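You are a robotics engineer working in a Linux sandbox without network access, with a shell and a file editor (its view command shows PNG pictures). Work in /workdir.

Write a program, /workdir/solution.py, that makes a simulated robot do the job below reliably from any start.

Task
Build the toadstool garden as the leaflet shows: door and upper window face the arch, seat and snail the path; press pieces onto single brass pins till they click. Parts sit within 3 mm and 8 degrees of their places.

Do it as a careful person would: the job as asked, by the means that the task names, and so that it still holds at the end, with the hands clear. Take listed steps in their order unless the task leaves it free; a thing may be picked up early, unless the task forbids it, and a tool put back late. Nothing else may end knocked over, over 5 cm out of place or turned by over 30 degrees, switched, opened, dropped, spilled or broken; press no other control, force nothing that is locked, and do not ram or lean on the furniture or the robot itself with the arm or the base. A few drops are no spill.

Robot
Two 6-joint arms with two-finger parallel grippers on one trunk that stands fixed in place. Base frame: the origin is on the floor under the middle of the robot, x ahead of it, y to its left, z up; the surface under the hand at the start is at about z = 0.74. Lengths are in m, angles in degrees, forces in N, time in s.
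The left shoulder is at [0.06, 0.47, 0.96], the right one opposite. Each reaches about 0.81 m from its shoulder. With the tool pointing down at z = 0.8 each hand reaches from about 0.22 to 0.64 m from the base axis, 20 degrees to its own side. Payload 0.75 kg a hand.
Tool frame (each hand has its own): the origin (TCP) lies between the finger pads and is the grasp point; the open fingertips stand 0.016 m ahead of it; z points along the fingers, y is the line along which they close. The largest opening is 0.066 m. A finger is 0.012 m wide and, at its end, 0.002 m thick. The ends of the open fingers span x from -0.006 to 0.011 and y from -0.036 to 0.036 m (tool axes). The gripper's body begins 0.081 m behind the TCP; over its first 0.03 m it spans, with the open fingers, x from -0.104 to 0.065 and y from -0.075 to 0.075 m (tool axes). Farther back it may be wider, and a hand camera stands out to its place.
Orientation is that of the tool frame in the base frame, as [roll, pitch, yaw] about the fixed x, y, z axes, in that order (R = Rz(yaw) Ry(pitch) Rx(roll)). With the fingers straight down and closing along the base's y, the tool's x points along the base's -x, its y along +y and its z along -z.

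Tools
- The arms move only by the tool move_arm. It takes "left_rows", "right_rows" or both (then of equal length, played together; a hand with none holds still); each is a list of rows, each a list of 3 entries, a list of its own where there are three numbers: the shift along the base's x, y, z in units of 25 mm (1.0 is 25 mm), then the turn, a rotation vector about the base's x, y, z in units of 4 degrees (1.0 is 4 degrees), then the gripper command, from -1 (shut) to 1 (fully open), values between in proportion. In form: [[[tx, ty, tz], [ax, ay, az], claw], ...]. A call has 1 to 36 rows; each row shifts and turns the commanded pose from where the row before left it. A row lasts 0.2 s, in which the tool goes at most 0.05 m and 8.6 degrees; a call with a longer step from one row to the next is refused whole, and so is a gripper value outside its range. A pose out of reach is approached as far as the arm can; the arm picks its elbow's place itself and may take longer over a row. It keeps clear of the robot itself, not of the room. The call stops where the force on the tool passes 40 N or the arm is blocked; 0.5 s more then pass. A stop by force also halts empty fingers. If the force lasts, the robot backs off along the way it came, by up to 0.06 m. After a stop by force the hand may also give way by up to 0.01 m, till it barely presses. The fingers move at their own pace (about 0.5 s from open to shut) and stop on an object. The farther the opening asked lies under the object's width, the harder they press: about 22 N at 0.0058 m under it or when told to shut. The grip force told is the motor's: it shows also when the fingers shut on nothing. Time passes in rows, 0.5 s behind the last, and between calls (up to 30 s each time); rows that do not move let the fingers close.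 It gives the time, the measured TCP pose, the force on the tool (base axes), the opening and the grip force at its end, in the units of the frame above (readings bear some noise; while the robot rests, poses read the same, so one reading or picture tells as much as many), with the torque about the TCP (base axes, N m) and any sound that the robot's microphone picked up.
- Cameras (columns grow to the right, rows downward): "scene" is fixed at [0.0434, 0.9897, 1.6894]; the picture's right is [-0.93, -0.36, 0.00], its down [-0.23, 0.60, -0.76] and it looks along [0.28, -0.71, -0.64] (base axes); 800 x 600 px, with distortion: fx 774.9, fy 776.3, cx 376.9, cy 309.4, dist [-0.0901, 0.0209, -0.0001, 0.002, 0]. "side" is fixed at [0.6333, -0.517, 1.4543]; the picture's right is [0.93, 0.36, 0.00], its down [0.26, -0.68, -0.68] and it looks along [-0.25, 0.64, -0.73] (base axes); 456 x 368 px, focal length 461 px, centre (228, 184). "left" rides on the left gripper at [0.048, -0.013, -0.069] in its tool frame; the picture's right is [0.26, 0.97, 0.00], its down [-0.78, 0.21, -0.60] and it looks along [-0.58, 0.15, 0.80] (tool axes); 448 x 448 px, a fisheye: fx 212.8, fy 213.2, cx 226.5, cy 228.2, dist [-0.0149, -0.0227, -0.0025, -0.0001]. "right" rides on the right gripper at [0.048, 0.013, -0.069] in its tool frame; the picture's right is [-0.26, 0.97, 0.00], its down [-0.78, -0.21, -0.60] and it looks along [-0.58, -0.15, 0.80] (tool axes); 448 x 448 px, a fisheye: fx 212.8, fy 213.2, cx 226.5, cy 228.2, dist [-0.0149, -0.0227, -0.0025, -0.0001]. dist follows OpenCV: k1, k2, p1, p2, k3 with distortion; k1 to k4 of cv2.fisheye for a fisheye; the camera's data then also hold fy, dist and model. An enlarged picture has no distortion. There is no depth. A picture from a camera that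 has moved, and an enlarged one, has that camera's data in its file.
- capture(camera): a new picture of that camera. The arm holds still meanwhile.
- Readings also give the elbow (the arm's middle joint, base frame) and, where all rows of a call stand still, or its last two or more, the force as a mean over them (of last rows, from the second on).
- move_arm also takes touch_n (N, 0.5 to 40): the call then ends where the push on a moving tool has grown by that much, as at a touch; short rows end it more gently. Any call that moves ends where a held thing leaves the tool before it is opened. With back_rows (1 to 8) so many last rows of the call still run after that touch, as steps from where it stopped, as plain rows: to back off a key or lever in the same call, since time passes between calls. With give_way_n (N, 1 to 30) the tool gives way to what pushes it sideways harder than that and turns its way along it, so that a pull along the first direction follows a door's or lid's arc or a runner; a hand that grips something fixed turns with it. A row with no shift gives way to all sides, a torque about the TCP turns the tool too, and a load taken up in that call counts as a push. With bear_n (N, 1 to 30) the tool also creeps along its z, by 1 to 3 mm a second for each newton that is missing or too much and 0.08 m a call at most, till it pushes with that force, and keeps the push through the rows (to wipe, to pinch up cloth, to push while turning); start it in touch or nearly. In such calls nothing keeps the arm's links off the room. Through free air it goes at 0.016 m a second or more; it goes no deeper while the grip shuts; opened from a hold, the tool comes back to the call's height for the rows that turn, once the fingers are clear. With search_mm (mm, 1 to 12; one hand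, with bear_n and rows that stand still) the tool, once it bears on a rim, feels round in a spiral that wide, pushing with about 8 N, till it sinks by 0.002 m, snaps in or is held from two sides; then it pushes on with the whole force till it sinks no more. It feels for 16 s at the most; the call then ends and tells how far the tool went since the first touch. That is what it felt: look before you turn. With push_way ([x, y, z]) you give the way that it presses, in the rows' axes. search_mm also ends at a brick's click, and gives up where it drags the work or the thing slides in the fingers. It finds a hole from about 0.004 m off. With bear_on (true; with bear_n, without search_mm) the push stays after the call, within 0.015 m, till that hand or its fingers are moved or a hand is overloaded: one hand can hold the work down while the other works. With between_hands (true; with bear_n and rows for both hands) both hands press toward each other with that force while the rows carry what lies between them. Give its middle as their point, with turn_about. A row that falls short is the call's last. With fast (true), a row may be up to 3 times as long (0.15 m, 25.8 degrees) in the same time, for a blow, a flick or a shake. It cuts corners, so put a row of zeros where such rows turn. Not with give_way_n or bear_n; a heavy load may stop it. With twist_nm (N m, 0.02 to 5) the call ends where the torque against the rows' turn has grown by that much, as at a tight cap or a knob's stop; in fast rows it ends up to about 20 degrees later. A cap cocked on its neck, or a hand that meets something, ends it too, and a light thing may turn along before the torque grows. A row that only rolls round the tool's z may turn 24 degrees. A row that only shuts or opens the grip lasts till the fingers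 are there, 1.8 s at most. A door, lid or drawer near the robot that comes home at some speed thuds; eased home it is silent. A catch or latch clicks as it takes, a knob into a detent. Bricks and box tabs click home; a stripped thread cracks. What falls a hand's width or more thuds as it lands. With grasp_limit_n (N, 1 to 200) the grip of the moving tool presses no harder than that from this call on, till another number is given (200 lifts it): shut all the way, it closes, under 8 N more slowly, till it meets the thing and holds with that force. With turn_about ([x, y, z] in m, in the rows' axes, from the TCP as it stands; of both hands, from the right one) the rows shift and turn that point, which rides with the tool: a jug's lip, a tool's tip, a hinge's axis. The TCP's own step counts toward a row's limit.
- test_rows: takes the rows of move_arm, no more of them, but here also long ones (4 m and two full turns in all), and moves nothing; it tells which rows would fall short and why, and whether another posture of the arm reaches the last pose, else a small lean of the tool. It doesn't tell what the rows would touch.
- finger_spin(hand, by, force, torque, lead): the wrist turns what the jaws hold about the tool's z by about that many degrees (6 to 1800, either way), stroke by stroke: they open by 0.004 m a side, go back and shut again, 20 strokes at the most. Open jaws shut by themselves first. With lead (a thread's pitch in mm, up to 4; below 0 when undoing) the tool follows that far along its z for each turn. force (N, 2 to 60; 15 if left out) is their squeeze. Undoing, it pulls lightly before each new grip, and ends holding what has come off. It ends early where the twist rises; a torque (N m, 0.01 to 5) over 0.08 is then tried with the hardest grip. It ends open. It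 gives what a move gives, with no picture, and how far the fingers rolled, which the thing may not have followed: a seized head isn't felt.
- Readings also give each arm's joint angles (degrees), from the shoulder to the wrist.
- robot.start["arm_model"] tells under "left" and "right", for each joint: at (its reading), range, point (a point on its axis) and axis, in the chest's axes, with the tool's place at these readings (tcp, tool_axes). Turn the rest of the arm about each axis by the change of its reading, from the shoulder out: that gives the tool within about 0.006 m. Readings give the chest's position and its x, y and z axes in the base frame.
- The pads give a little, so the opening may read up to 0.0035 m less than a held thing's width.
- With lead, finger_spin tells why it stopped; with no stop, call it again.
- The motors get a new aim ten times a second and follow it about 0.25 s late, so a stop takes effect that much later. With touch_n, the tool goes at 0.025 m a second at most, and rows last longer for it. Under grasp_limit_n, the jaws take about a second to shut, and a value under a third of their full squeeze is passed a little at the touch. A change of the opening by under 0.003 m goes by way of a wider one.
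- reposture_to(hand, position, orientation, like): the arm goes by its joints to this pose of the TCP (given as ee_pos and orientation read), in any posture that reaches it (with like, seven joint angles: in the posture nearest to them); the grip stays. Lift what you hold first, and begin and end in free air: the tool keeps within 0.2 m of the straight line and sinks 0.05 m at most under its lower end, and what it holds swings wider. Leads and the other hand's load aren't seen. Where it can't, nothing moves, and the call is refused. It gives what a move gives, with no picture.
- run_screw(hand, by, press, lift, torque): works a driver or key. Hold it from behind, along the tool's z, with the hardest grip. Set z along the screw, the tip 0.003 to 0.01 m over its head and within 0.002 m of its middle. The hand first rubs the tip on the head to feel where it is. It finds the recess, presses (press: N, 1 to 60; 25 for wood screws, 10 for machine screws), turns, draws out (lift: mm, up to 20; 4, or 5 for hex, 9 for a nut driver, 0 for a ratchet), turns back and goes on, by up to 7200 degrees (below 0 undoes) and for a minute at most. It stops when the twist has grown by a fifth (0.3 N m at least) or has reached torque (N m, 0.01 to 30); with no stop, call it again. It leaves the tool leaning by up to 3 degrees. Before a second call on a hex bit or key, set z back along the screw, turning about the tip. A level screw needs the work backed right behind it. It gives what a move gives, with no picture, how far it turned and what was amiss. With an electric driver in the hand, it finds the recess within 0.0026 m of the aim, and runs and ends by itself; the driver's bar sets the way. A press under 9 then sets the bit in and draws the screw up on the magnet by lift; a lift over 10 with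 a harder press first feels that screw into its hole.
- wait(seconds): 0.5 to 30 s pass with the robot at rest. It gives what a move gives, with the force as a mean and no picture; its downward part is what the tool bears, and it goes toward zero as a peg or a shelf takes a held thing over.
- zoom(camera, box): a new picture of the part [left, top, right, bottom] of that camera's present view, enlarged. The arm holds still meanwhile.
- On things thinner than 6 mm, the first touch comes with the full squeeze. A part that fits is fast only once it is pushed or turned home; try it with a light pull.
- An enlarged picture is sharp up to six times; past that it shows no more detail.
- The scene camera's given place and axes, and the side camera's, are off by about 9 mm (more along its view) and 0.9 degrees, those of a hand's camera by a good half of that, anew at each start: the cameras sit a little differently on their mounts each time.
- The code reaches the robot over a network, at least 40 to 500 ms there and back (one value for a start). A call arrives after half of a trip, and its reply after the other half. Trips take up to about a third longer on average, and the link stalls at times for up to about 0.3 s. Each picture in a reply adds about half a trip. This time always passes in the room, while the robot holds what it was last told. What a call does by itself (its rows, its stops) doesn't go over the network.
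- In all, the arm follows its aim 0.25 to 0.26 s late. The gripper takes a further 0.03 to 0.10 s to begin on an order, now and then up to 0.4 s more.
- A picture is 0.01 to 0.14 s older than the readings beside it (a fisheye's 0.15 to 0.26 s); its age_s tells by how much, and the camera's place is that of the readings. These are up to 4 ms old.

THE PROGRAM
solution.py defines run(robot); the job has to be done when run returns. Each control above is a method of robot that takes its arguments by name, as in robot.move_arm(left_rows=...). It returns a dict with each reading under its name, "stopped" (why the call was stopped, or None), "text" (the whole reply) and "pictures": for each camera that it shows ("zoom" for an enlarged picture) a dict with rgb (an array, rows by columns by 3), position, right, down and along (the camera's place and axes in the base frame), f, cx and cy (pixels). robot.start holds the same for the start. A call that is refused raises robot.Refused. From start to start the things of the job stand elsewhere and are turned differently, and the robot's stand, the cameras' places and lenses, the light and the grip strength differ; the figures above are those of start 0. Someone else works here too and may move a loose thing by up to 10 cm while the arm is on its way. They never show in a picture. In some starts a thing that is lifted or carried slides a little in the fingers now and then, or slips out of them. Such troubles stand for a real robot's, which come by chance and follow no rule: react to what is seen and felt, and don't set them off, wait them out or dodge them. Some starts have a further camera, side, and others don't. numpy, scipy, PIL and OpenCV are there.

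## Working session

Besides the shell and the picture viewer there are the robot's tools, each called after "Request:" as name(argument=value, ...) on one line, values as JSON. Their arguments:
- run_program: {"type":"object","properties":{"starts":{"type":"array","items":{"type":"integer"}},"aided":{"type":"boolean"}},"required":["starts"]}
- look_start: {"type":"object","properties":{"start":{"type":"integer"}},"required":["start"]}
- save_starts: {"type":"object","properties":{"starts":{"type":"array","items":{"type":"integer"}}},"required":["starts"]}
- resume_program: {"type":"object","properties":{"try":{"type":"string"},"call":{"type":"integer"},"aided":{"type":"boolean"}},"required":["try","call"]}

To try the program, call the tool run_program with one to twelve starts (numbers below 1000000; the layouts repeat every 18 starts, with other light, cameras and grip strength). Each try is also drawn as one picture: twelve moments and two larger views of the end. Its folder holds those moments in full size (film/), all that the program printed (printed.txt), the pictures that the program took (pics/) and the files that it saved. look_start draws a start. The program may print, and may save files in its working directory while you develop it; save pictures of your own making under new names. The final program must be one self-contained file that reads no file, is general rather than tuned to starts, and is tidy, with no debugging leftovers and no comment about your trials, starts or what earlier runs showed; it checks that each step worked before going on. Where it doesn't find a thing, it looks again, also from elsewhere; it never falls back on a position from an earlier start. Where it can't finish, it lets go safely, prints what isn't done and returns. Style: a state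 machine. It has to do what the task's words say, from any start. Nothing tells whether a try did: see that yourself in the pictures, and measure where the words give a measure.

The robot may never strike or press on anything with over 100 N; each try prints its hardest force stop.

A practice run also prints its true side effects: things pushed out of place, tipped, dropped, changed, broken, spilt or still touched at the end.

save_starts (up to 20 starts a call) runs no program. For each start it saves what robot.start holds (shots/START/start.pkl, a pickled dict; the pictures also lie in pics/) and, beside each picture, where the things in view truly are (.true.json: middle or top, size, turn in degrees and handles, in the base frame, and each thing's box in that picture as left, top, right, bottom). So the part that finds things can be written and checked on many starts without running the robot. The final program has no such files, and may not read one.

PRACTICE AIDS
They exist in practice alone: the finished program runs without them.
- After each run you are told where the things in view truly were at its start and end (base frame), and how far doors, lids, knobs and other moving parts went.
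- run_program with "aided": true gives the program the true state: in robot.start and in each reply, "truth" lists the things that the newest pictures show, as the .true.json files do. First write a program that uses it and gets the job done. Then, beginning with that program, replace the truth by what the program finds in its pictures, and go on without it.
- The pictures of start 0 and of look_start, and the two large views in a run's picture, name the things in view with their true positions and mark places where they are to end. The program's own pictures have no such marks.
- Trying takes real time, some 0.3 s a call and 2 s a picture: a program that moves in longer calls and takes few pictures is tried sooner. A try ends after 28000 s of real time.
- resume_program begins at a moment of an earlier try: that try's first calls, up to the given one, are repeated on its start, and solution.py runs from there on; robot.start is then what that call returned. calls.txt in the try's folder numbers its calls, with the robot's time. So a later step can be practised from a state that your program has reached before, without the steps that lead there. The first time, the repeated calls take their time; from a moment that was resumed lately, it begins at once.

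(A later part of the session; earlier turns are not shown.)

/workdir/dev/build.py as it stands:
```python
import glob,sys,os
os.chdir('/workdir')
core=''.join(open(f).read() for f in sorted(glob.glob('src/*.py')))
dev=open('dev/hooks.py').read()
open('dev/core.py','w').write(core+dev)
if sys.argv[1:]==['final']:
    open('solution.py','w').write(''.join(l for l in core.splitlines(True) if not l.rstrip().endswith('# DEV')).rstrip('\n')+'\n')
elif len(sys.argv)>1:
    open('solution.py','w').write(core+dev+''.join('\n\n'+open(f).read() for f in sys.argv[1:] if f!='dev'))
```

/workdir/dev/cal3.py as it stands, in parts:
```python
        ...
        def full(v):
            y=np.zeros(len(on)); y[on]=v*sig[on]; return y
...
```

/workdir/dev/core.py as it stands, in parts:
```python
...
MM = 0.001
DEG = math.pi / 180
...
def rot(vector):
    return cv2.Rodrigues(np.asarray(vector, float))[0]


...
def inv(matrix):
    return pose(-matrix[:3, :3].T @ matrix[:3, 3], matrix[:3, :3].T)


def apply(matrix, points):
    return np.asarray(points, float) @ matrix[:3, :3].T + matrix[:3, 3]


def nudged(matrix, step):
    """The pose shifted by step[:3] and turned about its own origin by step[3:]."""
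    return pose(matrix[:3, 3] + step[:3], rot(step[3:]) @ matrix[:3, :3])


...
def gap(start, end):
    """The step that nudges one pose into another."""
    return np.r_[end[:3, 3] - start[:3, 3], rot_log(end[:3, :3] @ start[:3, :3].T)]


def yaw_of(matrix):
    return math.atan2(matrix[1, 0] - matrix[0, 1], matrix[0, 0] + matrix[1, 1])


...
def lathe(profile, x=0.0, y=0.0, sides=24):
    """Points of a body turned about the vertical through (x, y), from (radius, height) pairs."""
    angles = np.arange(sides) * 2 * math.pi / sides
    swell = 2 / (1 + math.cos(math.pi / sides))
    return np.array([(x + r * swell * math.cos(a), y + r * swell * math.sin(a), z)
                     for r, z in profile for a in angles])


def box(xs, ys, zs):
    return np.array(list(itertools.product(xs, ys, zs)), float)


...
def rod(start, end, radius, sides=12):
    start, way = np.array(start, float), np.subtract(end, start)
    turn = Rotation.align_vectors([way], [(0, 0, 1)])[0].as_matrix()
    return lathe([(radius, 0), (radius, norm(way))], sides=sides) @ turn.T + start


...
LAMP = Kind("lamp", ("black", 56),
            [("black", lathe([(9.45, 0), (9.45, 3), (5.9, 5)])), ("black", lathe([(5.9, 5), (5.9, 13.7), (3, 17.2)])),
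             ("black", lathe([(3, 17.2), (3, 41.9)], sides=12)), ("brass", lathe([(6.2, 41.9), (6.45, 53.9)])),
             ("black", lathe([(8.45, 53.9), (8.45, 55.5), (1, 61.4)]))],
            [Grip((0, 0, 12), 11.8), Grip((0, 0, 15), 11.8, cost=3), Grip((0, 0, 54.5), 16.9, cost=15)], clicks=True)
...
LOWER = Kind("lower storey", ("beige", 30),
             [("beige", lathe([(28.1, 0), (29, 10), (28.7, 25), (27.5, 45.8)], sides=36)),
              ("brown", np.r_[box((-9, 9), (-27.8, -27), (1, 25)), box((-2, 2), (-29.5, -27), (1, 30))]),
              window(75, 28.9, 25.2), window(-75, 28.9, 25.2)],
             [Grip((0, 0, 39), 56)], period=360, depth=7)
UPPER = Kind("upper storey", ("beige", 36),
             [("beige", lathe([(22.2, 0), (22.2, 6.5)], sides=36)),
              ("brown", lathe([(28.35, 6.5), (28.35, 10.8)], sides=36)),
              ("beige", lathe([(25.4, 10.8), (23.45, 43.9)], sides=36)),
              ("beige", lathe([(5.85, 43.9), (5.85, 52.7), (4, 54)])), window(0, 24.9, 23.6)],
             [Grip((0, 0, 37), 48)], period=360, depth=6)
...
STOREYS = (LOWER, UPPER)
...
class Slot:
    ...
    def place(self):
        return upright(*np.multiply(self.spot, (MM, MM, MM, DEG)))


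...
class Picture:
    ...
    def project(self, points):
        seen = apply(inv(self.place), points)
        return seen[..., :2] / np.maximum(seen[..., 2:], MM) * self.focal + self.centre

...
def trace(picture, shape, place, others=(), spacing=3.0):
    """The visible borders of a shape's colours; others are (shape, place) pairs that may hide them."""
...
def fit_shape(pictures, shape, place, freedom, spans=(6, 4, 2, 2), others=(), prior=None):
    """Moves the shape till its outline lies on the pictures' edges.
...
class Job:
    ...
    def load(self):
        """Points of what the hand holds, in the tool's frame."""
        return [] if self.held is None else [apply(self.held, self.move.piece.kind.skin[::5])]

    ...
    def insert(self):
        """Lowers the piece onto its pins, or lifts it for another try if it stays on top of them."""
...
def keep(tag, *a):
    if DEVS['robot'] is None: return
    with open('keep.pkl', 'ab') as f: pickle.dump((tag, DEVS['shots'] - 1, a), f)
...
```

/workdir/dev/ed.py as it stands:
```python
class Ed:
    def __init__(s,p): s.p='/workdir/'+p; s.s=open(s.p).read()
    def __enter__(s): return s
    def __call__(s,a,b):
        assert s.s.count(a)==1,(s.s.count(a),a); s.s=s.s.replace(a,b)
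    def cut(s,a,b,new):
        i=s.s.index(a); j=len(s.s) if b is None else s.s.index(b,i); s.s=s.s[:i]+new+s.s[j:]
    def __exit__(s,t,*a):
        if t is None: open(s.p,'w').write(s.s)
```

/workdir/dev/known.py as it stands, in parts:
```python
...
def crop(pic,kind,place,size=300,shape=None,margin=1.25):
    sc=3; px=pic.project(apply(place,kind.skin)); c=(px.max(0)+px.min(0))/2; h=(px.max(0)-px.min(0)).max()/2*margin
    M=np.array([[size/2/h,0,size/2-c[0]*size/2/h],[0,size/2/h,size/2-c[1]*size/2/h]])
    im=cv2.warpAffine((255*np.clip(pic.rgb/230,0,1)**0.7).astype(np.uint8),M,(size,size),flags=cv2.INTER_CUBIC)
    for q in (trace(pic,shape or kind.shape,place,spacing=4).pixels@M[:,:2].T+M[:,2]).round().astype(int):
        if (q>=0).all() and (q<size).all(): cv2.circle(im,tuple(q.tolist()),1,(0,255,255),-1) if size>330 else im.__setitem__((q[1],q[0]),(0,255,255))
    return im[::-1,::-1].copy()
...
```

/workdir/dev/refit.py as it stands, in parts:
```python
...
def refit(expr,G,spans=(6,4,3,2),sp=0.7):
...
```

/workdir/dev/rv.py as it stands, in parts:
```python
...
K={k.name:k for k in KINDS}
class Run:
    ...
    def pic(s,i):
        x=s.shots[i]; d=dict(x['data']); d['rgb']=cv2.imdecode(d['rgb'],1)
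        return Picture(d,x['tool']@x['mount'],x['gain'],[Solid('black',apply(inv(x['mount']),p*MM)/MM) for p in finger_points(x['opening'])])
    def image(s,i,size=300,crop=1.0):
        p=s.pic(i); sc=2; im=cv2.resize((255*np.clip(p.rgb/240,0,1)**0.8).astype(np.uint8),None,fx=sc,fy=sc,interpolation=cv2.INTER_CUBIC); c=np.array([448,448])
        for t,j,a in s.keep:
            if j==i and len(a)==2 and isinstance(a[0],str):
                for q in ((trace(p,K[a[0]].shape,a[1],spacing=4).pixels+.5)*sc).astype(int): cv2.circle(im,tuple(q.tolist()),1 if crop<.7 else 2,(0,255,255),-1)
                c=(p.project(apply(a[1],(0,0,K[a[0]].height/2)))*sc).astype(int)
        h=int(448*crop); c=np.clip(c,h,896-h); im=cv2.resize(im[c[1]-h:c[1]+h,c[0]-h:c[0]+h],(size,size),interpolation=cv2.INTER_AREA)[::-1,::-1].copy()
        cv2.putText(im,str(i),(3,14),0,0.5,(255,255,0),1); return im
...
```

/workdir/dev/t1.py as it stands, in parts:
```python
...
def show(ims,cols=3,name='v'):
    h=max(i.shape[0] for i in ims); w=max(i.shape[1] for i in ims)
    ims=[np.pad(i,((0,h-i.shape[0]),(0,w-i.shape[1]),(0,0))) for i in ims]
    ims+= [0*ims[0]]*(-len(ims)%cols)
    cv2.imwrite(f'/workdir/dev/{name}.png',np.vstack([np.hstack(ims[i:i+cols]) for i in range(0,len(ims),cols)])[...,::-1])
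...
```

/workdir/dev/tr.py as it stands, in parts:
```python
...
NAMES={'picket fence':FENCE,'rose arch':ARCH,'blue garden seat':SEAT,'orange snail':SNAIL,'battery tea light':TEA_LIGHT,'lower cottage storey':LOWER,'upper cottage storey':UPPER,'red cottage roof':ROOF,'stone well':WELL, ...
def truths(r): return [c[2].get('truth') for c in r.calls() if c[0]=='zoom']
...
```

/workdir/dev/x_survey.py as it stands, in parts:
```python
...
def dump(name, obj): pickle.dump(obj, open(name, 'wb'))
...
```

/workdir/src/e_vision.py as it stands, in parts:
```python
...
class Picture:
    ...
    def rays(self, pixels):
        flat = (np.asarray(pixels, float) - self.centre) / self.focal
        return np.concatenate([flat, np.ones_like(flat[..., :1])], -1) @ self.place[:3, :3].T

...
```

```bash
cd /workdir/dev && cat > x1.py <<'E'
from rv import *
ims=[]
for s,ii in ((46,(134,135,138)),(47,(117,118,121))):
    r=Run(19,s)
    for i in ii:
        p=r.pic(i); a=[a for t,j,a in r.keep if j==i and len(a)==2 and isinstance(a[0],str)][0]
        c=p.project(apply(a[1],(0,-0.025,0.0236))); sc=5
        im=cv2.resize((255*np.clip(p.rgb/240,0,1)**0.8).astype(np.uint8),None,fx=sc,fy=sc,interpolation=cv2.INTER_CUBIC)
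        for q in ((trace(p,UPPER.shape,a[1],spacing=2).pixels+.5)*sc).astype(int): cv2.circle(im,tuple(q.tolist()),1,(0,255,255),-1)
        c=np.clip((c*sc).astype(int),180,448*sc-180); ims.append(im[c[1]-180:c[1]+180,c[0]-180:c[0]+180][::-1,::-1])
show(ims,3)
E
python x1.py; cat known.py | head -30; cat refit.py | head -50
```

```text
"""pictures of seated pieces with their nominal poses"""
from rv import *
def seated(n,starts,kinds,tags=('check',)):
    for s in starts:
        r=Run(n,s); L={i:a for t,i,a in r.keep if t=='lawn' and a[0] is not None}
        for t,i,a in r.keep:
            if t=='check' and K[a[0]] in kinds:
                for j in ([i] if 'check' in tags else [])+([i-1] if 'held' in tags else []):
                    if j in L: yield K[a[0]],r.pic(j),L[j][0]@L[j][1],(s,j)
def crop(pic,kind,place,size=300,shape=None,margin=1.25):
    sc=3; px=pic.project(apply(place,kind.skin)); c=(px.max(0)+px.min(0))/2; h=(px.max(0)-px.min(0)).max()/2*margin
    M=np.array([[size/2/h,0,size/2-c[0]*size/2/h],[0,size/2/h,size/2-c[1]*size/2/h]])
    im=cv2.warpAffine((255*np.clip(pic.rgb/230,0,1)**0.7).astype(np.uint8),M,(size,size),flags=cv2.INTER_CUBIC)
    for q in (trace(pic,shape or kind.shape,place,spacing=4).pixels@M[:,:2].T+M[:,2]).round().astype(int):
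        if (q>=0).all() and (q<size).all(): cv2.circle(im,tuple(q.tolist()),1,(0,255,255),-1) if size>330 else im.__setitem__((q[1],q[0]),(0,255,255))
    return im[::-1,::-1].copy()
if __name__=='__main__':
    ks=[globals()[k] for k in sys.argv[2].split(',')]; ims=[]
    for k in ks: ims+=[crop(p,k,pl,340) for _,p,pl,_ in seated(18,eval(sys.argv[1]),[k])][:4]
    show(ims,4)
"""refit the decimal literals of a shape expression on seated/standing pictures"""
from known import *
import re
def data(n,starts,kinds,look=True):
    G=[]
    for s in starts:
        r=Run(n,s); L={i:a for t,i,a in r.keep if t=='lawn' and a[0] is not None}
        for t,i,a in r.keep:
            if t=='check' and K[a[0]] in kinds:
                for j in (i,i-1):
                    if j in L:
                        T=L[j][0]@L[j][1]; k=K[a[0]]; loose=k in(TEA_LIGHT,LOWER,UPPER,ROOF,CAP)
                        G.append((k,r.pic(j),T,np.array([.8 if loose else .25]*2+[.25]+[.3 if j==i else 1]*2+[(3 if loose else .5) if k.period else .01])))
            if t=='look' and look and K[a[0]] in kinds and a[1][2,3]<0.75:
                k=K[a[0]]; G.append((k,r.pic(i),a[1],np.array([3,3,.5,.1,.1,3 if k.period else .01])))
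    return G
def refit(expr,G,spans=(6,4,3,2),sp=0.7):
    lits=list(dict.fromkeys(re.findall(r'\d+\.\d+',expr))); p0=np.array(lits,float); n=len(p0)
    code=compile(re.sub(r'\d+\.\d+',lambda m:f'p[{lits.index(m[0])}]',expr),'e','eval')
    fn=lambda p,k:eval(code,dict(globals(),p=p,colour=k.colour)); x=np.zeros(n); Y=np.zeros((len(G),6)); U=np.repeat([MM,DEG],3)
    for span in spans:
        rows=[]; cache={}
        for (k,pic,T0,sig),y in zip(G,Y):
            if k not in cache: cache[k]=(fn(p0+x,k),[fn(p0+x+0.02*e,k) for e in np.eye(n)],[Solid(c,P) for c,P in fn(p0+x,k)])
            raw,moved,shape=cache[k]; T=nudged(T0,y*U); o=trace(pic,shape,T)
            if len(o.points)<10: rows.append(None); continue
            d,w=find_edges(pic,o,span); S=[pic.project(apply(T,P*MM))@o.normals.T for c,P in raw]
            j=np.array([np.abs(s.max(0)-(o.pixels*o.normals).sum(1))+9*(o.colours!=c) for s,(c,P) in zip(S,raw)]).argmin(0)
            J=np.zeros((len(d),n)); sl=np.einsum('ni,nij->nj',o.normals,pic.slopes(apply(T,o.points),T[:3,3]))
            for q in np.unique(j):
                v=S[q].argmax(0)[j==q]
                J[j==q]=np.array([(((m[q][1][v]-raw[q][1][v])*MM@T[:3,:3].T)*sl[j==q,:3]).sum(1)/0.02 for m in moved]).T
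            rows.append((J,sl*U,d,w))
        dx=np.zeros(n); dY=0*Y
        for width in (span/2,span/3,span/4,span/4):
            H=np.eye(n)/sp**2; b=-x/sp**2; back=[]
            for i,row in enumerate(rows):
                if row is None: continue
                J,B,d,w=row; W=w/(width**2+(d-J@dx-B@dY[i])**2)/3; s=G[i][3]**-2.
                Ci=np.linalg.inv(B.T@(B*W[:,None])+np.diag(s)); E=J.T@(B*W[:,None]); g=B.T@(W*d)-s*Y[i]
                H+=J.T@(J*W[:,None])-E@Ci@E.T; b+=J.T@(W*d)-E@Ci@g; back.append((i,Ci,E,g))
            dx=np.linalg.solve(H,b)
            for i,Ci,E,g in back: dY[i]=Ci@(g-E.T@dx)
        x=x+dx; Y=Y+dY
    sd=np.sqrt(np.diag(np.linalg.inv(H))); new=re.sub(r'\d+\.\d+',lambda m:f'{(p0+x)[lits.index(m[0])]:.2f}'+('' if sd[lits.index(m[0])]<0.15 else '?'),expr)
    return new,lambda k:[Solid(c,P) for c,P in fn(p0+x,k)],np.median(np.abs(np.concatenate([r[2] for r in rows if r is not None])))
def test(G,shape):
    """error of free fits (as in the fingers) at the known poses"""
    E=[]
    for k,pic,T,sig in G:
```

View /workdir/dev/v.png

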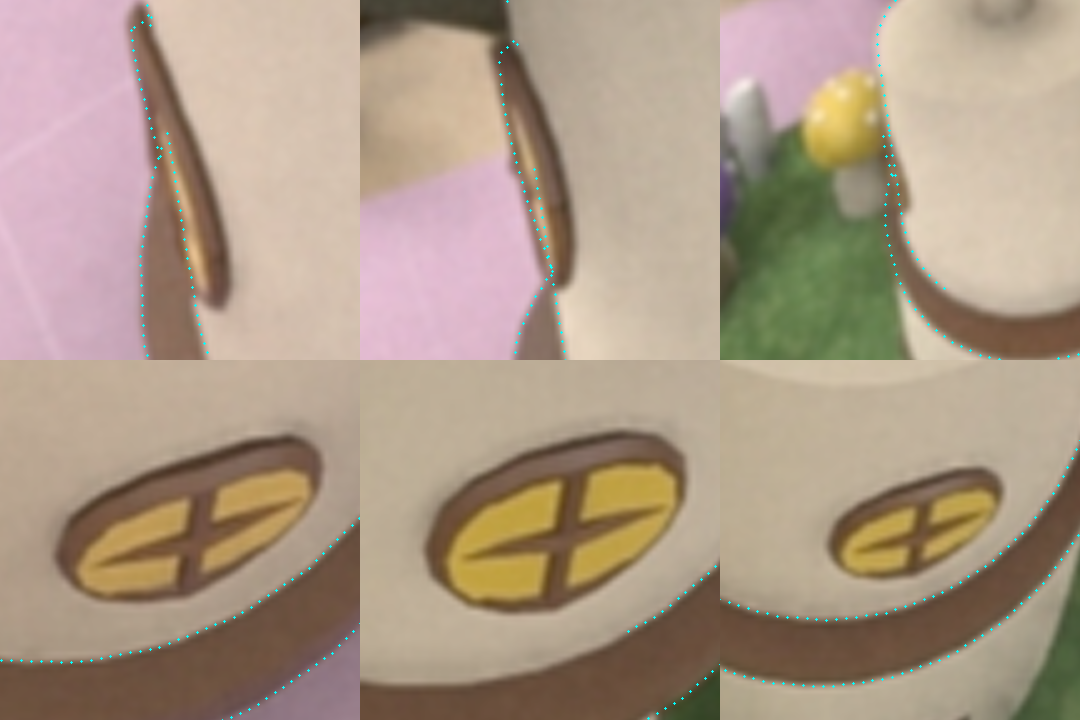

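```bash
cd /workdir/dev && cat > x2.py <<'E'
from refit import *
from tr import truths,NAMES
G=[]
for n,starts in((18,range(36,44)),(19,range(44,52))):
    for s in starts:
        r=Run(n,s); T=truths(r)
        tb=[x for t in T[8:20] if t for x in t if x['name']=='garden base'][-1]; off=(yaw_of(r.base)/DEG-tb['yaw']+90)%180-90
        for t,i,a in r.keep:
            if t in('look','held','check') and K[a[0]] in STOREYS and T[i]:
                k=K[a[0]]; x=[x for x in T[i] if NAMES.get(x['name']) is k]
                if not x: continue
                P=nudged(a[1],np.r_[0,0,0,0,0,(x[0]['yaw']+off)*DEG-yaw_of(a[1])])
                G.append((k,r.pic(i),P,np.array([.5,.5,.5,.5,.5,.5]),(s,i,t)))
        print(s,tb['yaw'],round(off,1),end='; ')
for g in G: g[1].__dict__.pop('index',None)
pickle.dump(G,open('G_storeys.pkl','wb')); print(len(G))
E
python x2.py; cat > x3.py <<'E'
from refit import *
G0=pickle.load(open('G_storeys.pkl','rb')); G=[(UPPER,*g[1:4]) for g in G0 if g[0].name==UPPER.name]
expr='''[("beige", lathe([(22.2, 0), (22.2, 6.5)], sides=36)),("brown", lathe([(28.35, 6.5), (28.35, 10.8)], sides=36)),("beige", lathe([(25.4, 10.8), (23.45, 43.9)], sides=36)),("beige", lathe([(5.85, 43.9), (5.85, 52.7), (4, 54)])), ("brown", rod((0,-24.0,23.6),(0,-26.0,23.6),7.0,16))]'''
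for _ in range(2):
    expr,shape,res=refit(expr.replace('?',''),G,spans=(8,6,4,3,2)); print(expr,res)
for sh in (UPPER.shape,shape(UPPER)):
  out=[]
  for k,pic,P,sig,tag in [g for g in G0 if g[0].name==UPPER.name]:
    e=[]
    for d in(-4,4):
        f=fit_shape([pic],sh,nudged(P,np.r_[0,0,0,0,0,d*DEG]),np.array([2*MM]*3+[1*DEG]*2+[6*DEG]),(12,6,3,2,2)); e.append(gap(P,f.place)[5]/DEG)
    v=apply(inv(P),pic.place[:3,3]); out.append((round(math.degrees(math.atan2(v[0],-v[1]))),*np.round(e,1).tolist()))
  print(sorted(out)[::2])
show([crop(g[1],UPPER,g[2],270,shape(UPPER),0.9) for g in G[::7]][:8],4)
E
python x3.py
```

```text
36 -89.0 -0.7; 37 -90.0 -0.3; 38 -87.0 -1.0; 39 -86.0 0.1; 40 89.0 0.0; 41 -178.0 -0.1; 42 -90.0 -0.3; 43 -90.0 -0.2; 44 -89.0 -0.6; 45 -91.0 1.6; 46 -90.0 0.2; 47 -90.0 -0.5; 48 -86.0 -0.1; 49 -90.0 0.2; 50 -90.0 0.0; 51 -91.0 0.7; 107
[("beige", lathe([(21.75, 0), (21.75, 6.77)], sides=36)),("brown", lathe([(28.42, 6.77), (28.42, 10.90)], sides=36)),("beige", lathe([(25.49, 10.90), (23.49, 43.89)], sides=36)),("beige", lathe([(5.90, 43.89), (5.90, 52.72), (4, 54)])), ("brown", rod((0,-23.81,23.78?),(0,-25.37,23.78?),6.47?,16))] 0.16465717554092407
[("beige", lathe([(21.74, 0), (21.74, 6.78)], sides=36)),("brown", lathe([(28.42, 6.78), (28.42, 10.91)], sides=36)),("beige", lathe([(25.49, 10.91), (23.48, 43.90)], sides=36)),("beige", lathe([(5.91, 43.90), (5.91, 52.73), (4, 54)])), ("brown", rod((0,-23.81,23.89?),(0,-25.38,23.89?),6.40?,16))] 0.16605426371097565
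[(-54, -5.5, 3.4), (-53, -5.1, 3.5), (-53, -3.2, 1.8), (-45, -3.8, 3.5), (-36, -2.6, 7.3), (-36, -1.1, 1.2), (-23, -7.2, 2.7), (-23, -5.3, 4.2), (-22, -6.7, 3.1), (-19, -4.4, 4.9), (-19, -4.1, 3.4), (17, -3.5, 3.2), (20, -2.6, 2.9), (21, -4.3, 4.2), (37, -4.0, 2.6), (37, -0.1, 0.5), (53, -4.0, 3.6), (56, -1.2, 4.2), (57, -4.2, 2.8), (65, -4.8, 1.9), (65, -4.4, 3.6), (69, -0.7, 4.0), (71, -4.8, 5.0), (72, -10.7, 7.9), (102, -4.6, 4.1), (103, -5.2, 3.7)]
[(-54, -4.3, 5.3), (-53, -4.6, 4.5), (-53, -3.4, 1.4), (-45, -3.7, 3.5), (-36, -3.1, 3.6), (-36, -2.3, 2.5), (-23, -5.5, 2.7), (-23, -4.3, 4.4), (-22, -5.9, 3.4), (-19, -4.5, 4.2), (-19, -4.1, 5.3), (17, -3.8, 3.3), (20, -3.5, 3.8), (21, -4.6, 3.9), (37, -3.9, 3.4), (37, -1.5, -1.3), (53, -4.7, 3.3), (56, -1.0, 4.1), (57, -5.4, 3.8), (65, -0.2, 0.1), (65, 0.1, 0.3), (69, -1.3, 3.0), (71, -5.9, 0.6), (72, -5.9, 1.2), (102, -4.0, 4.6), (103, -3.9, 4.0)]
```

View /workdir/dev/v.png

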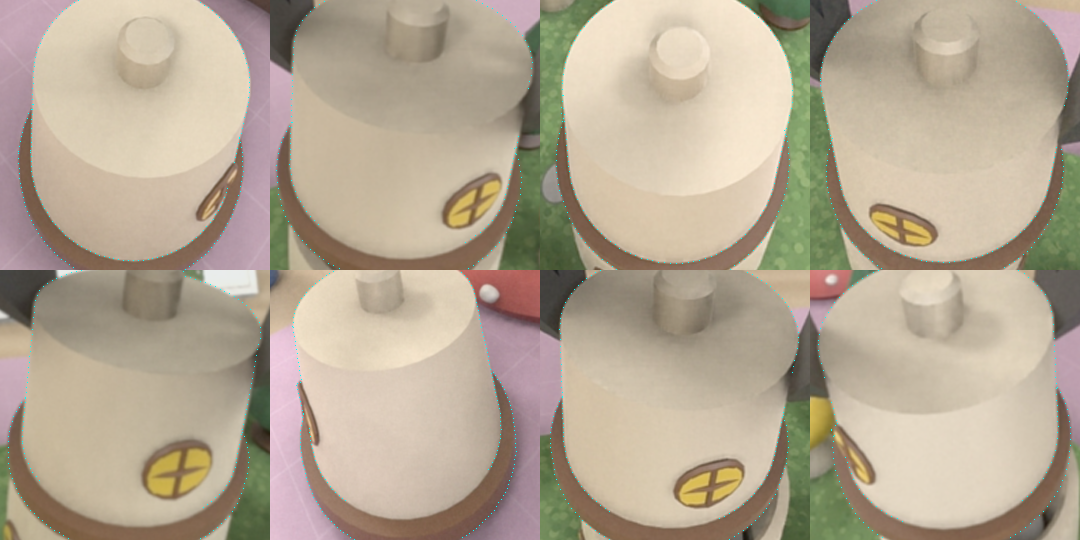

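```bash
cd /workdir && python - <<'E'
import sys; sys.path.insert(0,'dev')
from ed import Ed
with Ed('src/e_vision.py') as e:
    e('''    rays = picture.rays(beside)
''','''    rays = picture.rays(beside)
    nearest, same = np.full(len(points), np.inf), np.zeros(len(points), bool)
''')
    e('''            merged = (colours[near] == solid.colour) & np.isfinite(entry)
            keep[near[merged | (entry < depth[near] - 1.2 * MM)]] = False
''','''            first = near[entry < nearest[near]]
            same[first] = colours[first] == solid.colour
            nearest[near] = np.minimum(nearest[near], entry)
    keep &= ~same & (nearest > depth - 1.2 * MM)
''')
E
python dev/build.py dev; cd dev; python x3.py
```

```text
[("beige", lathe([(21.75, 0), (21.75, 6.81)], sides=36)),("brown", lathe([(28.42, 6.81), (28.42, 10.83)], sides=36)),("beige", lathe([(25.48, 10.83), (23.50, 43.87)], sides=36)),("beige", lathe([(5.90, 43.87), (5.90, 52.75), (4, 54)])), ("brown", rod((0,-23.90,23.56),(0,-25.31,23.56),6.72,16))] 0.1738138347864151
[("beige", lathe([(21.73, 0), (21.73, 6.82)], sides=36)),("brown", lathe([(28.42, 6.82), (28.42, 10.84)], sides=36)),("beige", lathe([(25.48, 10.84), (23.49, 43.88)], sides=36)),("beige", lathe([(5.90, 43.88), (5.90, 52.79), (4, 54)])), ("brown", rod((0,-23.89,23.56),(0,-25.30,23.56),6.72,16))] 0.17354635894298553
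[(-54, -3.0, 1.8), (-53, -1.9, 1.3), (-53, 0.8, 1.3), (-45, 0.4, 0.6), (-36, -0.0, 0.5), (-36, 0.4, 0.5), (-23, -0.1, -0.0), (-23, 1.0, 1.1), (-22, 1.1, 1.4), (-19, -0.5, -0.5), (-19, -0.0, 0.0), (17, -0.6, -0.5), (20, 0.1, 0.3), (21, -0.3, -0.2), (37, -2.1, -1.9), (37, -1.7, -1.6), (53, -2.9, 2.3), (56, -0.4, 0.1), (57, -3.8, 2.6), (65, -4.9, 0.3), (65, -4.1, 0.1), (69, -0.9, 4.1), (71, -6.0, 3.9), (72, -5.8, 7.8), (102, -4.5, 4.1), (103, -5.0, 3.5)]
[(-54, -0.0, 0.0), (-53, -0.2, -0.1), (-53, 0.4, 0.5), (-45, 0.1, 0.2), (-36, 0.3, 0.5), (-36, 0.5, 0.6), (-23, -0.5, -0.5), (-23, -0.2, -0.2), (-22, 0.2, 0.2), (-19, -0.5, -0.4), (-19, -0.3, -0.1), (17, -0.3, -0.2), (20, 0.3, 0.3), (21, -0.1, 0.1), (37, -0.2, -0.2), (37, 0.2, 0.3), (53, -0.2, -0.1), (56, 0.6, 0.7), (57, -0.5, 2.4), (65, -0.3, 0.1), (65, -0.0, 0.2), (69, -0.2, 0.2), (71, -6.5, 1.0), (72, -6.0, 1.6), (102, -4.0, 4.6), (103, -4.0, 3.9)]
```

View /workdir/dev/v.png

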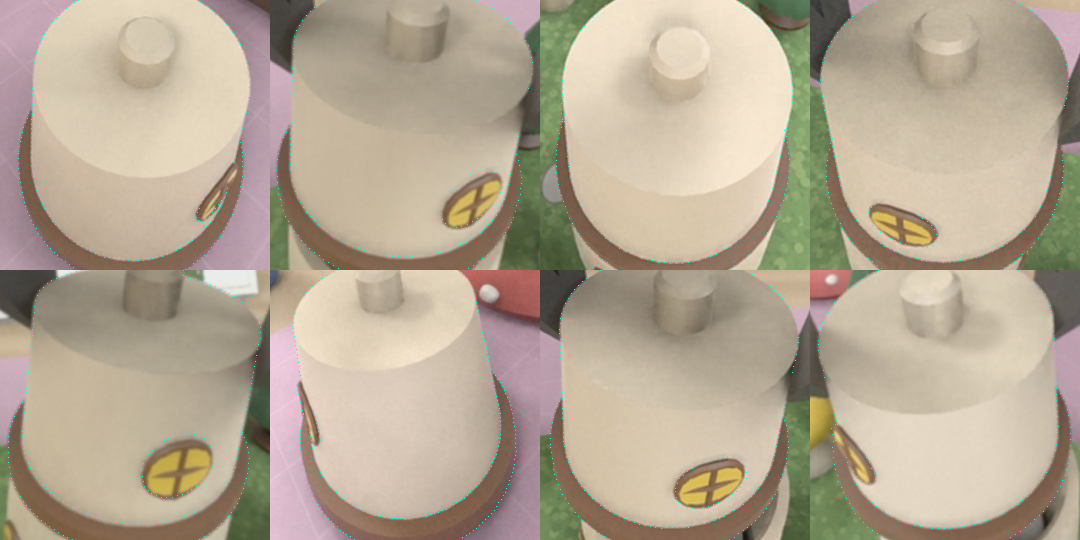

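```bash
cd /workdir/dev && cat > x3.py <<'E'
from refit import *
G0=pickle.load(open('G_storeys.pkl','rb')); G=[(LOWER,*g[1:4]) for g in G0 if g[0].name==LOWER.name]
expr='''[("beige", lathe([(28.1, 0), (29.0, 10), (28.7, 25), (27.5, 45.8)], sides=36)),
              ("brown", np.r_[box((-9.0, 9.0), (-27.6,-28.6), (1, 22.0)), box((-3.0, 3.0), (-28.5,-29.5), (1, 29.0))])]+[("brown", rod((0,-27.9,25.2),(0,-29.3,25.2),6.72,16) @ rot((0,0,s*75.0*DEG)).T) for s in (-1,1)]'''
for _ in range(2):
    expr,shape,res=refit(expr.replace('?',''),G,spans=(8,6,4,3,2))
print(expr,res)
for sh in (LOWER.shape,shape(LOWER)):
  out=[]
  for k,pic,P,sig,tag in [g for g in G0 if g[0].name==LOWER.name]:
    e=[]
    for d in(-4,4):
        f=fit_shape([pic],sh,nudged(P,np.r_[0,0,0,0,0,d*DEG]),np.array([2*MM]*3+[1*DEG]*2+[6*DEG]),(12,6,3,2,2)); e.append(gap(P,f.place)[5]/DEG)
    v=apply(inv(P),pic.place[:3,3]); out.append((round(math.degrees(math.atan2(v[0],-v[1]))),*np.round(e,1).tolist()))
  print(sorted(out)[::3])
ims=[crop(g[1],LOWER,g[2],360,shape(LOWER),0.9) for g in G[::7]][:3]
for s,kind in((49,'lamp'),(50,'lamp'),(47,'lamp')):
    r=Run(19,s); i=[i for t,i,a in r.keep if t=='held' and a[0]==kind][0]; p=r.pic(i); a=[a for t,j,a in r.keep if t=='held' and j==i][0]
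    sc=3; im=cv2.resize((255*np.clip(p.rgb/200,0,1)**0.6).astype(np.uint8),None,fx=sc,fy=sc,interpolation=cv2.INTER_CUBIC)
    for q in ((trace(p,LAMP.shape,a[1],spacing=3).pixels+.5)*sc).astype(int): cv2.circle(im,tuple(q.tolist()),1,(0,255,255),-1)
    h=p.hand; p.hand=[]
    for q in ((trace(p,h,p.place,spacing=3).pixels+.5)*sc).astype(int): cv2.circle(im,tuple(q.tolist()),1,(255,255,0),-1)
    c=np.clip((p.project(apply(a[1],(0,0,.012)))*sc).astype(int),240,448*sc-240); ims.append(cv2.resize(im[c[1]-240:c[1]+240,c[0]-240:c[0]+240][::-1,::-1],(360,360),interpolation=cv2.INTER_AREA))
show(ims,3)
E
python x3.py
```

```text
[("beige", lathe([(27.88, 0), (28.83, 10), (28.54, 25), (27.37, 45.60)], sides=36)),
              ("brown", np.r_[box((-8.91, 8.91), (-27.29,-27.88), (1, 25.88)), box((-3.37?, 3.37?), (-27.76,-28.46), (1, 28.83))])]+[("brown", rod((0,-27.77,25.41),(0,-28.70,25.41),6.81,16) @ rot((0,0,s*74.78*DEG)).T) for s in (-1,1)] 0.2567577660083771
[(-68, -0.7, -0.1), (-67, -0.1, -0.2), (-51, -0.4, 0.3), (-51, 1.1, 1.2), (-32, -5.5, 3.9), (-23, -0.3, -0.3), (-22, 0.3, 0.3), (-19, 0.3, 0.3), (-18, 0.2, 0.2), (-14, 0.5, 0.6), (48, -1.0, -0.8), (49, -0.5, -0.5), (51, -0.1, -0.0), (53, -0.8, -0.8), (54, -0.9, -0.9), (55, -0.3, -0.0), (56, -1.1, -0.9), (85, -1.1, -0.9), (86, -0.1, 4.2)]
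[(-68, -0.4, -0.4), (-67, -0.1, 0.1), (-51, -0.3, -0.2), (-51, 0.1, 0.1), (-32, -3.8, 0.3), (-23, -0.8, -0.7), (-22, -0.2, -0.2), (-19, -0.1, -0.1), (-18, -0.1, -0.1), (-14, 0.3, 0.3), (48, -0.2, -0.2), (49, -0.0, -0.0), (51, 0.3, 0.3), (53, 0.2, 0.2), (54, -0.1, -0.1), (55, -0.0, 0.0), (56, 0.1, 0.1), (85, -0.4, -0.3), (86, 0.2, 0.2)]
```

View /workdir/dev/v.png

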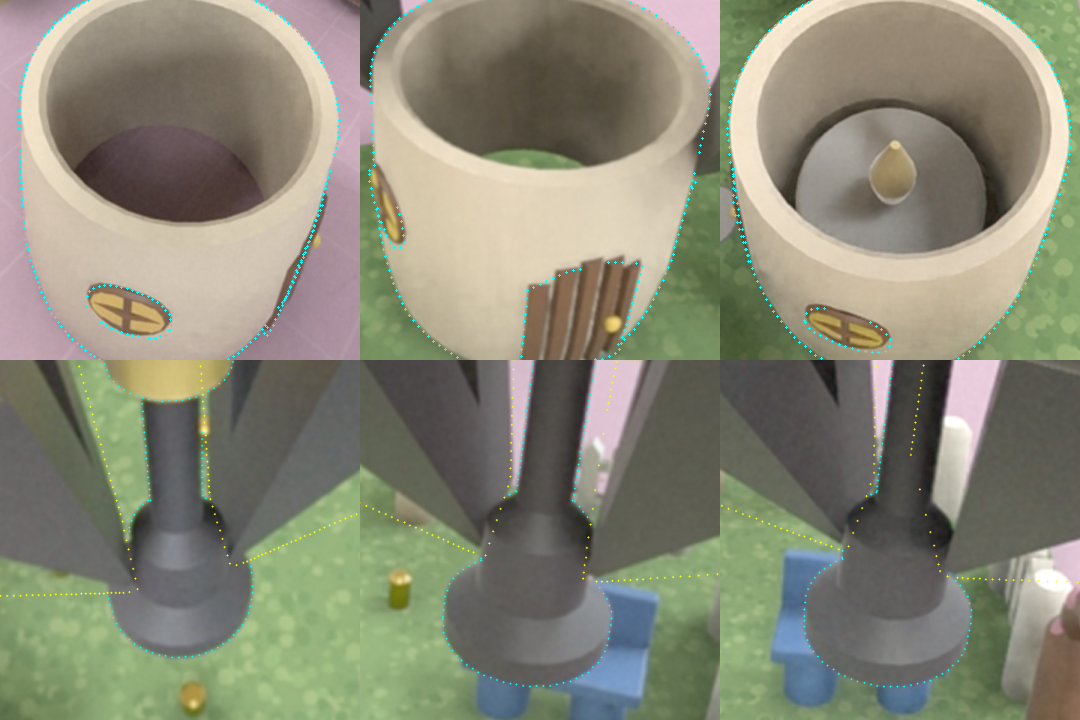

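```bash
cd /workdir/dev && cat ../src/f_lawn.py | sed -n 25,112p; cat > x1.py <<'E'
from rv import *
ims=[];out=[]
for s in range(44,52):
    r=Run(19,s)
    L=[i for t,i,a in r.keep if t=='lawn' and a[0] is None]; out.append((s,L,len([1 for t,i,a in r.keep if t=='lawn'])))
    ims+=[r.image(i,216) for i in L[:3]]
print(out); show(ims[:10],5)
E
python x1.py
```

```text
        return np.c_[flat, np.zeros(len(flat))]

    def flatten(self, picture, base, border=0.0):
        """The grain of the grass seen from straight above, and where there is grass."""
        size = ((LAWN_SIZE + 2 * border) / self.CELL).astype(int)
        warp = picture.homography(base @ pose(self.spots([(0, 0)], border)[0]), self.CELL)
        flat = cv2.warpPerspective(picture.rgb, warp, tuple(size), flags=cv2.WARP_INVERSE_MAP | cv2.INTER_CUBIC)
        mask = cv2.morphologyEx(greenish(flat).astype(np.uint8), cv2.MORPH_CLOSE, np.ones((3, 3)))
        mask = cv2.erode(mask, np.ones((5, 5))).astype(np.float32)
        grain = cv2.GaussianBlur(np.log(np.maximum(flat[..., 0] + flat[..., 1], 0) + 8), (0, 0), 1.0)
        shade = cv2.GaussianBlur(grain * mask, (0, 0), 7) / (cv2.GaussianBlur(mask, (0, 0), 7) + 1e-3)
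        return (grain - shade) * mask, mask, warp

    @staticmethod
    def describe(texture, mask):
        grey = np.clip(128 + 600 * texture, 0, 255).astype(np.uint8)
        keypoints, descriptors = cv2.SIFT_create(2500, contrastThreshold=0.02).detectAndCompute(grey, mask.astype(np.uint8))
        return np.float32([keypoint.pt for keypoint in keypoints]), descriptors

    def match_keypoints(self, picture, base):
        texture, mask, warp = self.flatten(picture, base, 0.06)
        cells, descriptors = self.describe(texture, mask)
        if len(cells) < 12:
            return None
        pairs = np.array([(best.queryIdx, best.trainIdx)
                          for best, second in cv2.BFMatcher().knnMatch(descriptors, self.keypoints[1], 2)
                          if best.distance < 0.8 * second.distance])
        if len(pairs) < 12:
            return None
        here, there = cells[pairs[:, 0]], self.keypoints[0][pairs[:, 1]]
        agree = cv2.findHomography(here, there, cv2.RANSAC, 3)[1].ravel() > 0
        if agree.sum() < 12:
            return None
        return self.spots(there[agree]), cv2.perspectiveTransform(here[None, agree], warp)[0]

    def match_patches(self, picture, base, span):
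        texture, mask, warp = self.flatten(picture, base)
        half, edge = 12, 12 + span
        usable = np.minimum(cv2.blur(mask, (2 * half,) * 2), cv2.blur(self.mask, (2 * half,) * 2)) > 0.9
        here, there = [], []
        for y, x in np.argwhere(usable[edge:-edge:20, edge:-edge:20]) * 20 + edge:
            scores = cv2.matchTemplate(self.texture[y - edge:y + edge + 1, x - edge:x + edge + 1],
                                       texture[y - half:y + half + 1, x - half:x + half + 1], cv2.TM_CCOEFF_NORMED)
            _, peak, _, (i, j) = cv2.minMaxLoc(scores)
            if peak > 0.6 and 0 < i < 2 * span and 0 < j < 2 * span:
                low, high = scores[[j, j - 1], [i - 1, i]], scores[[j, j + 1], [i + 1, i]]
                here.append((x, y))
                there.append((x + i - span, y + j - span) + (low - high) / (2 * (low + high - 2 * peak) - 1e-9))
        if len(here) < 12:
            return None
        return self.spots(there), cv2.perspectiveTransform(np.float64([here]), warp)[0]

    @staticmethod
    def solve(picture, base, matches, freedom):
        """The base's pose that puts the matched spots on their pixels, and how many agree with it."""
        spots, pixels = matches
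        pivot = pose(spots.mean(0))
        place = prior = base @ pivot
        for width in (30, 10, 3, 1, 0.5, 0.3, 0.3):
            world = apply(place, spots - pivot[:3, 3])
            misses = pixels - picture.project(world)
            weights = np.repeat(1 / (width ** 2 + (misses ** 2).sum(1)), 2)
            slopes = picture.slopes(world, place[:3, 3]).reshape(-1, 6)
            place = nudged(place, np.linalg.solve(slopes.T @ (slopes * weights[:, None]) + np.diag(freedom ** -2.0),
                                                  slopes.T @ (weights * misses.ravel()) + gap(place, prior) / freedom ** 2))
        return place @ inv(pivot), np.sum(norm(misses, axis=1) < 1)

    def locate(self, picture, base, freedom=FREE):
        """Pose of the base as this picture shows it, or None."""
        for rough in (False, True):
            if rough:
                matches = self.match_keypoints(picture, base)
                if matches is None:
                    return None
                base = self.solve(picture, base, matches, FREE)[0]
            place = base
            for span in (10, 4):
                matches = self.match_patches(picture, place, span)
                if matches is None:
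                    break
                place, agreeing = self.solve(picture, place, matches, freedom)
                if agreeing < max(10, 0.6 * len(matches[0])):
                    break
            else:
                return place
        return None


[(44, [126], 69), (45, [], 60), (46, [105, 140, 141, 142, 145, 146], 69), (47, [], 68), (48, [], 16), (49, [181, 182, 183, 184], 69), (50, [], 53), (51, [], 50)]
```

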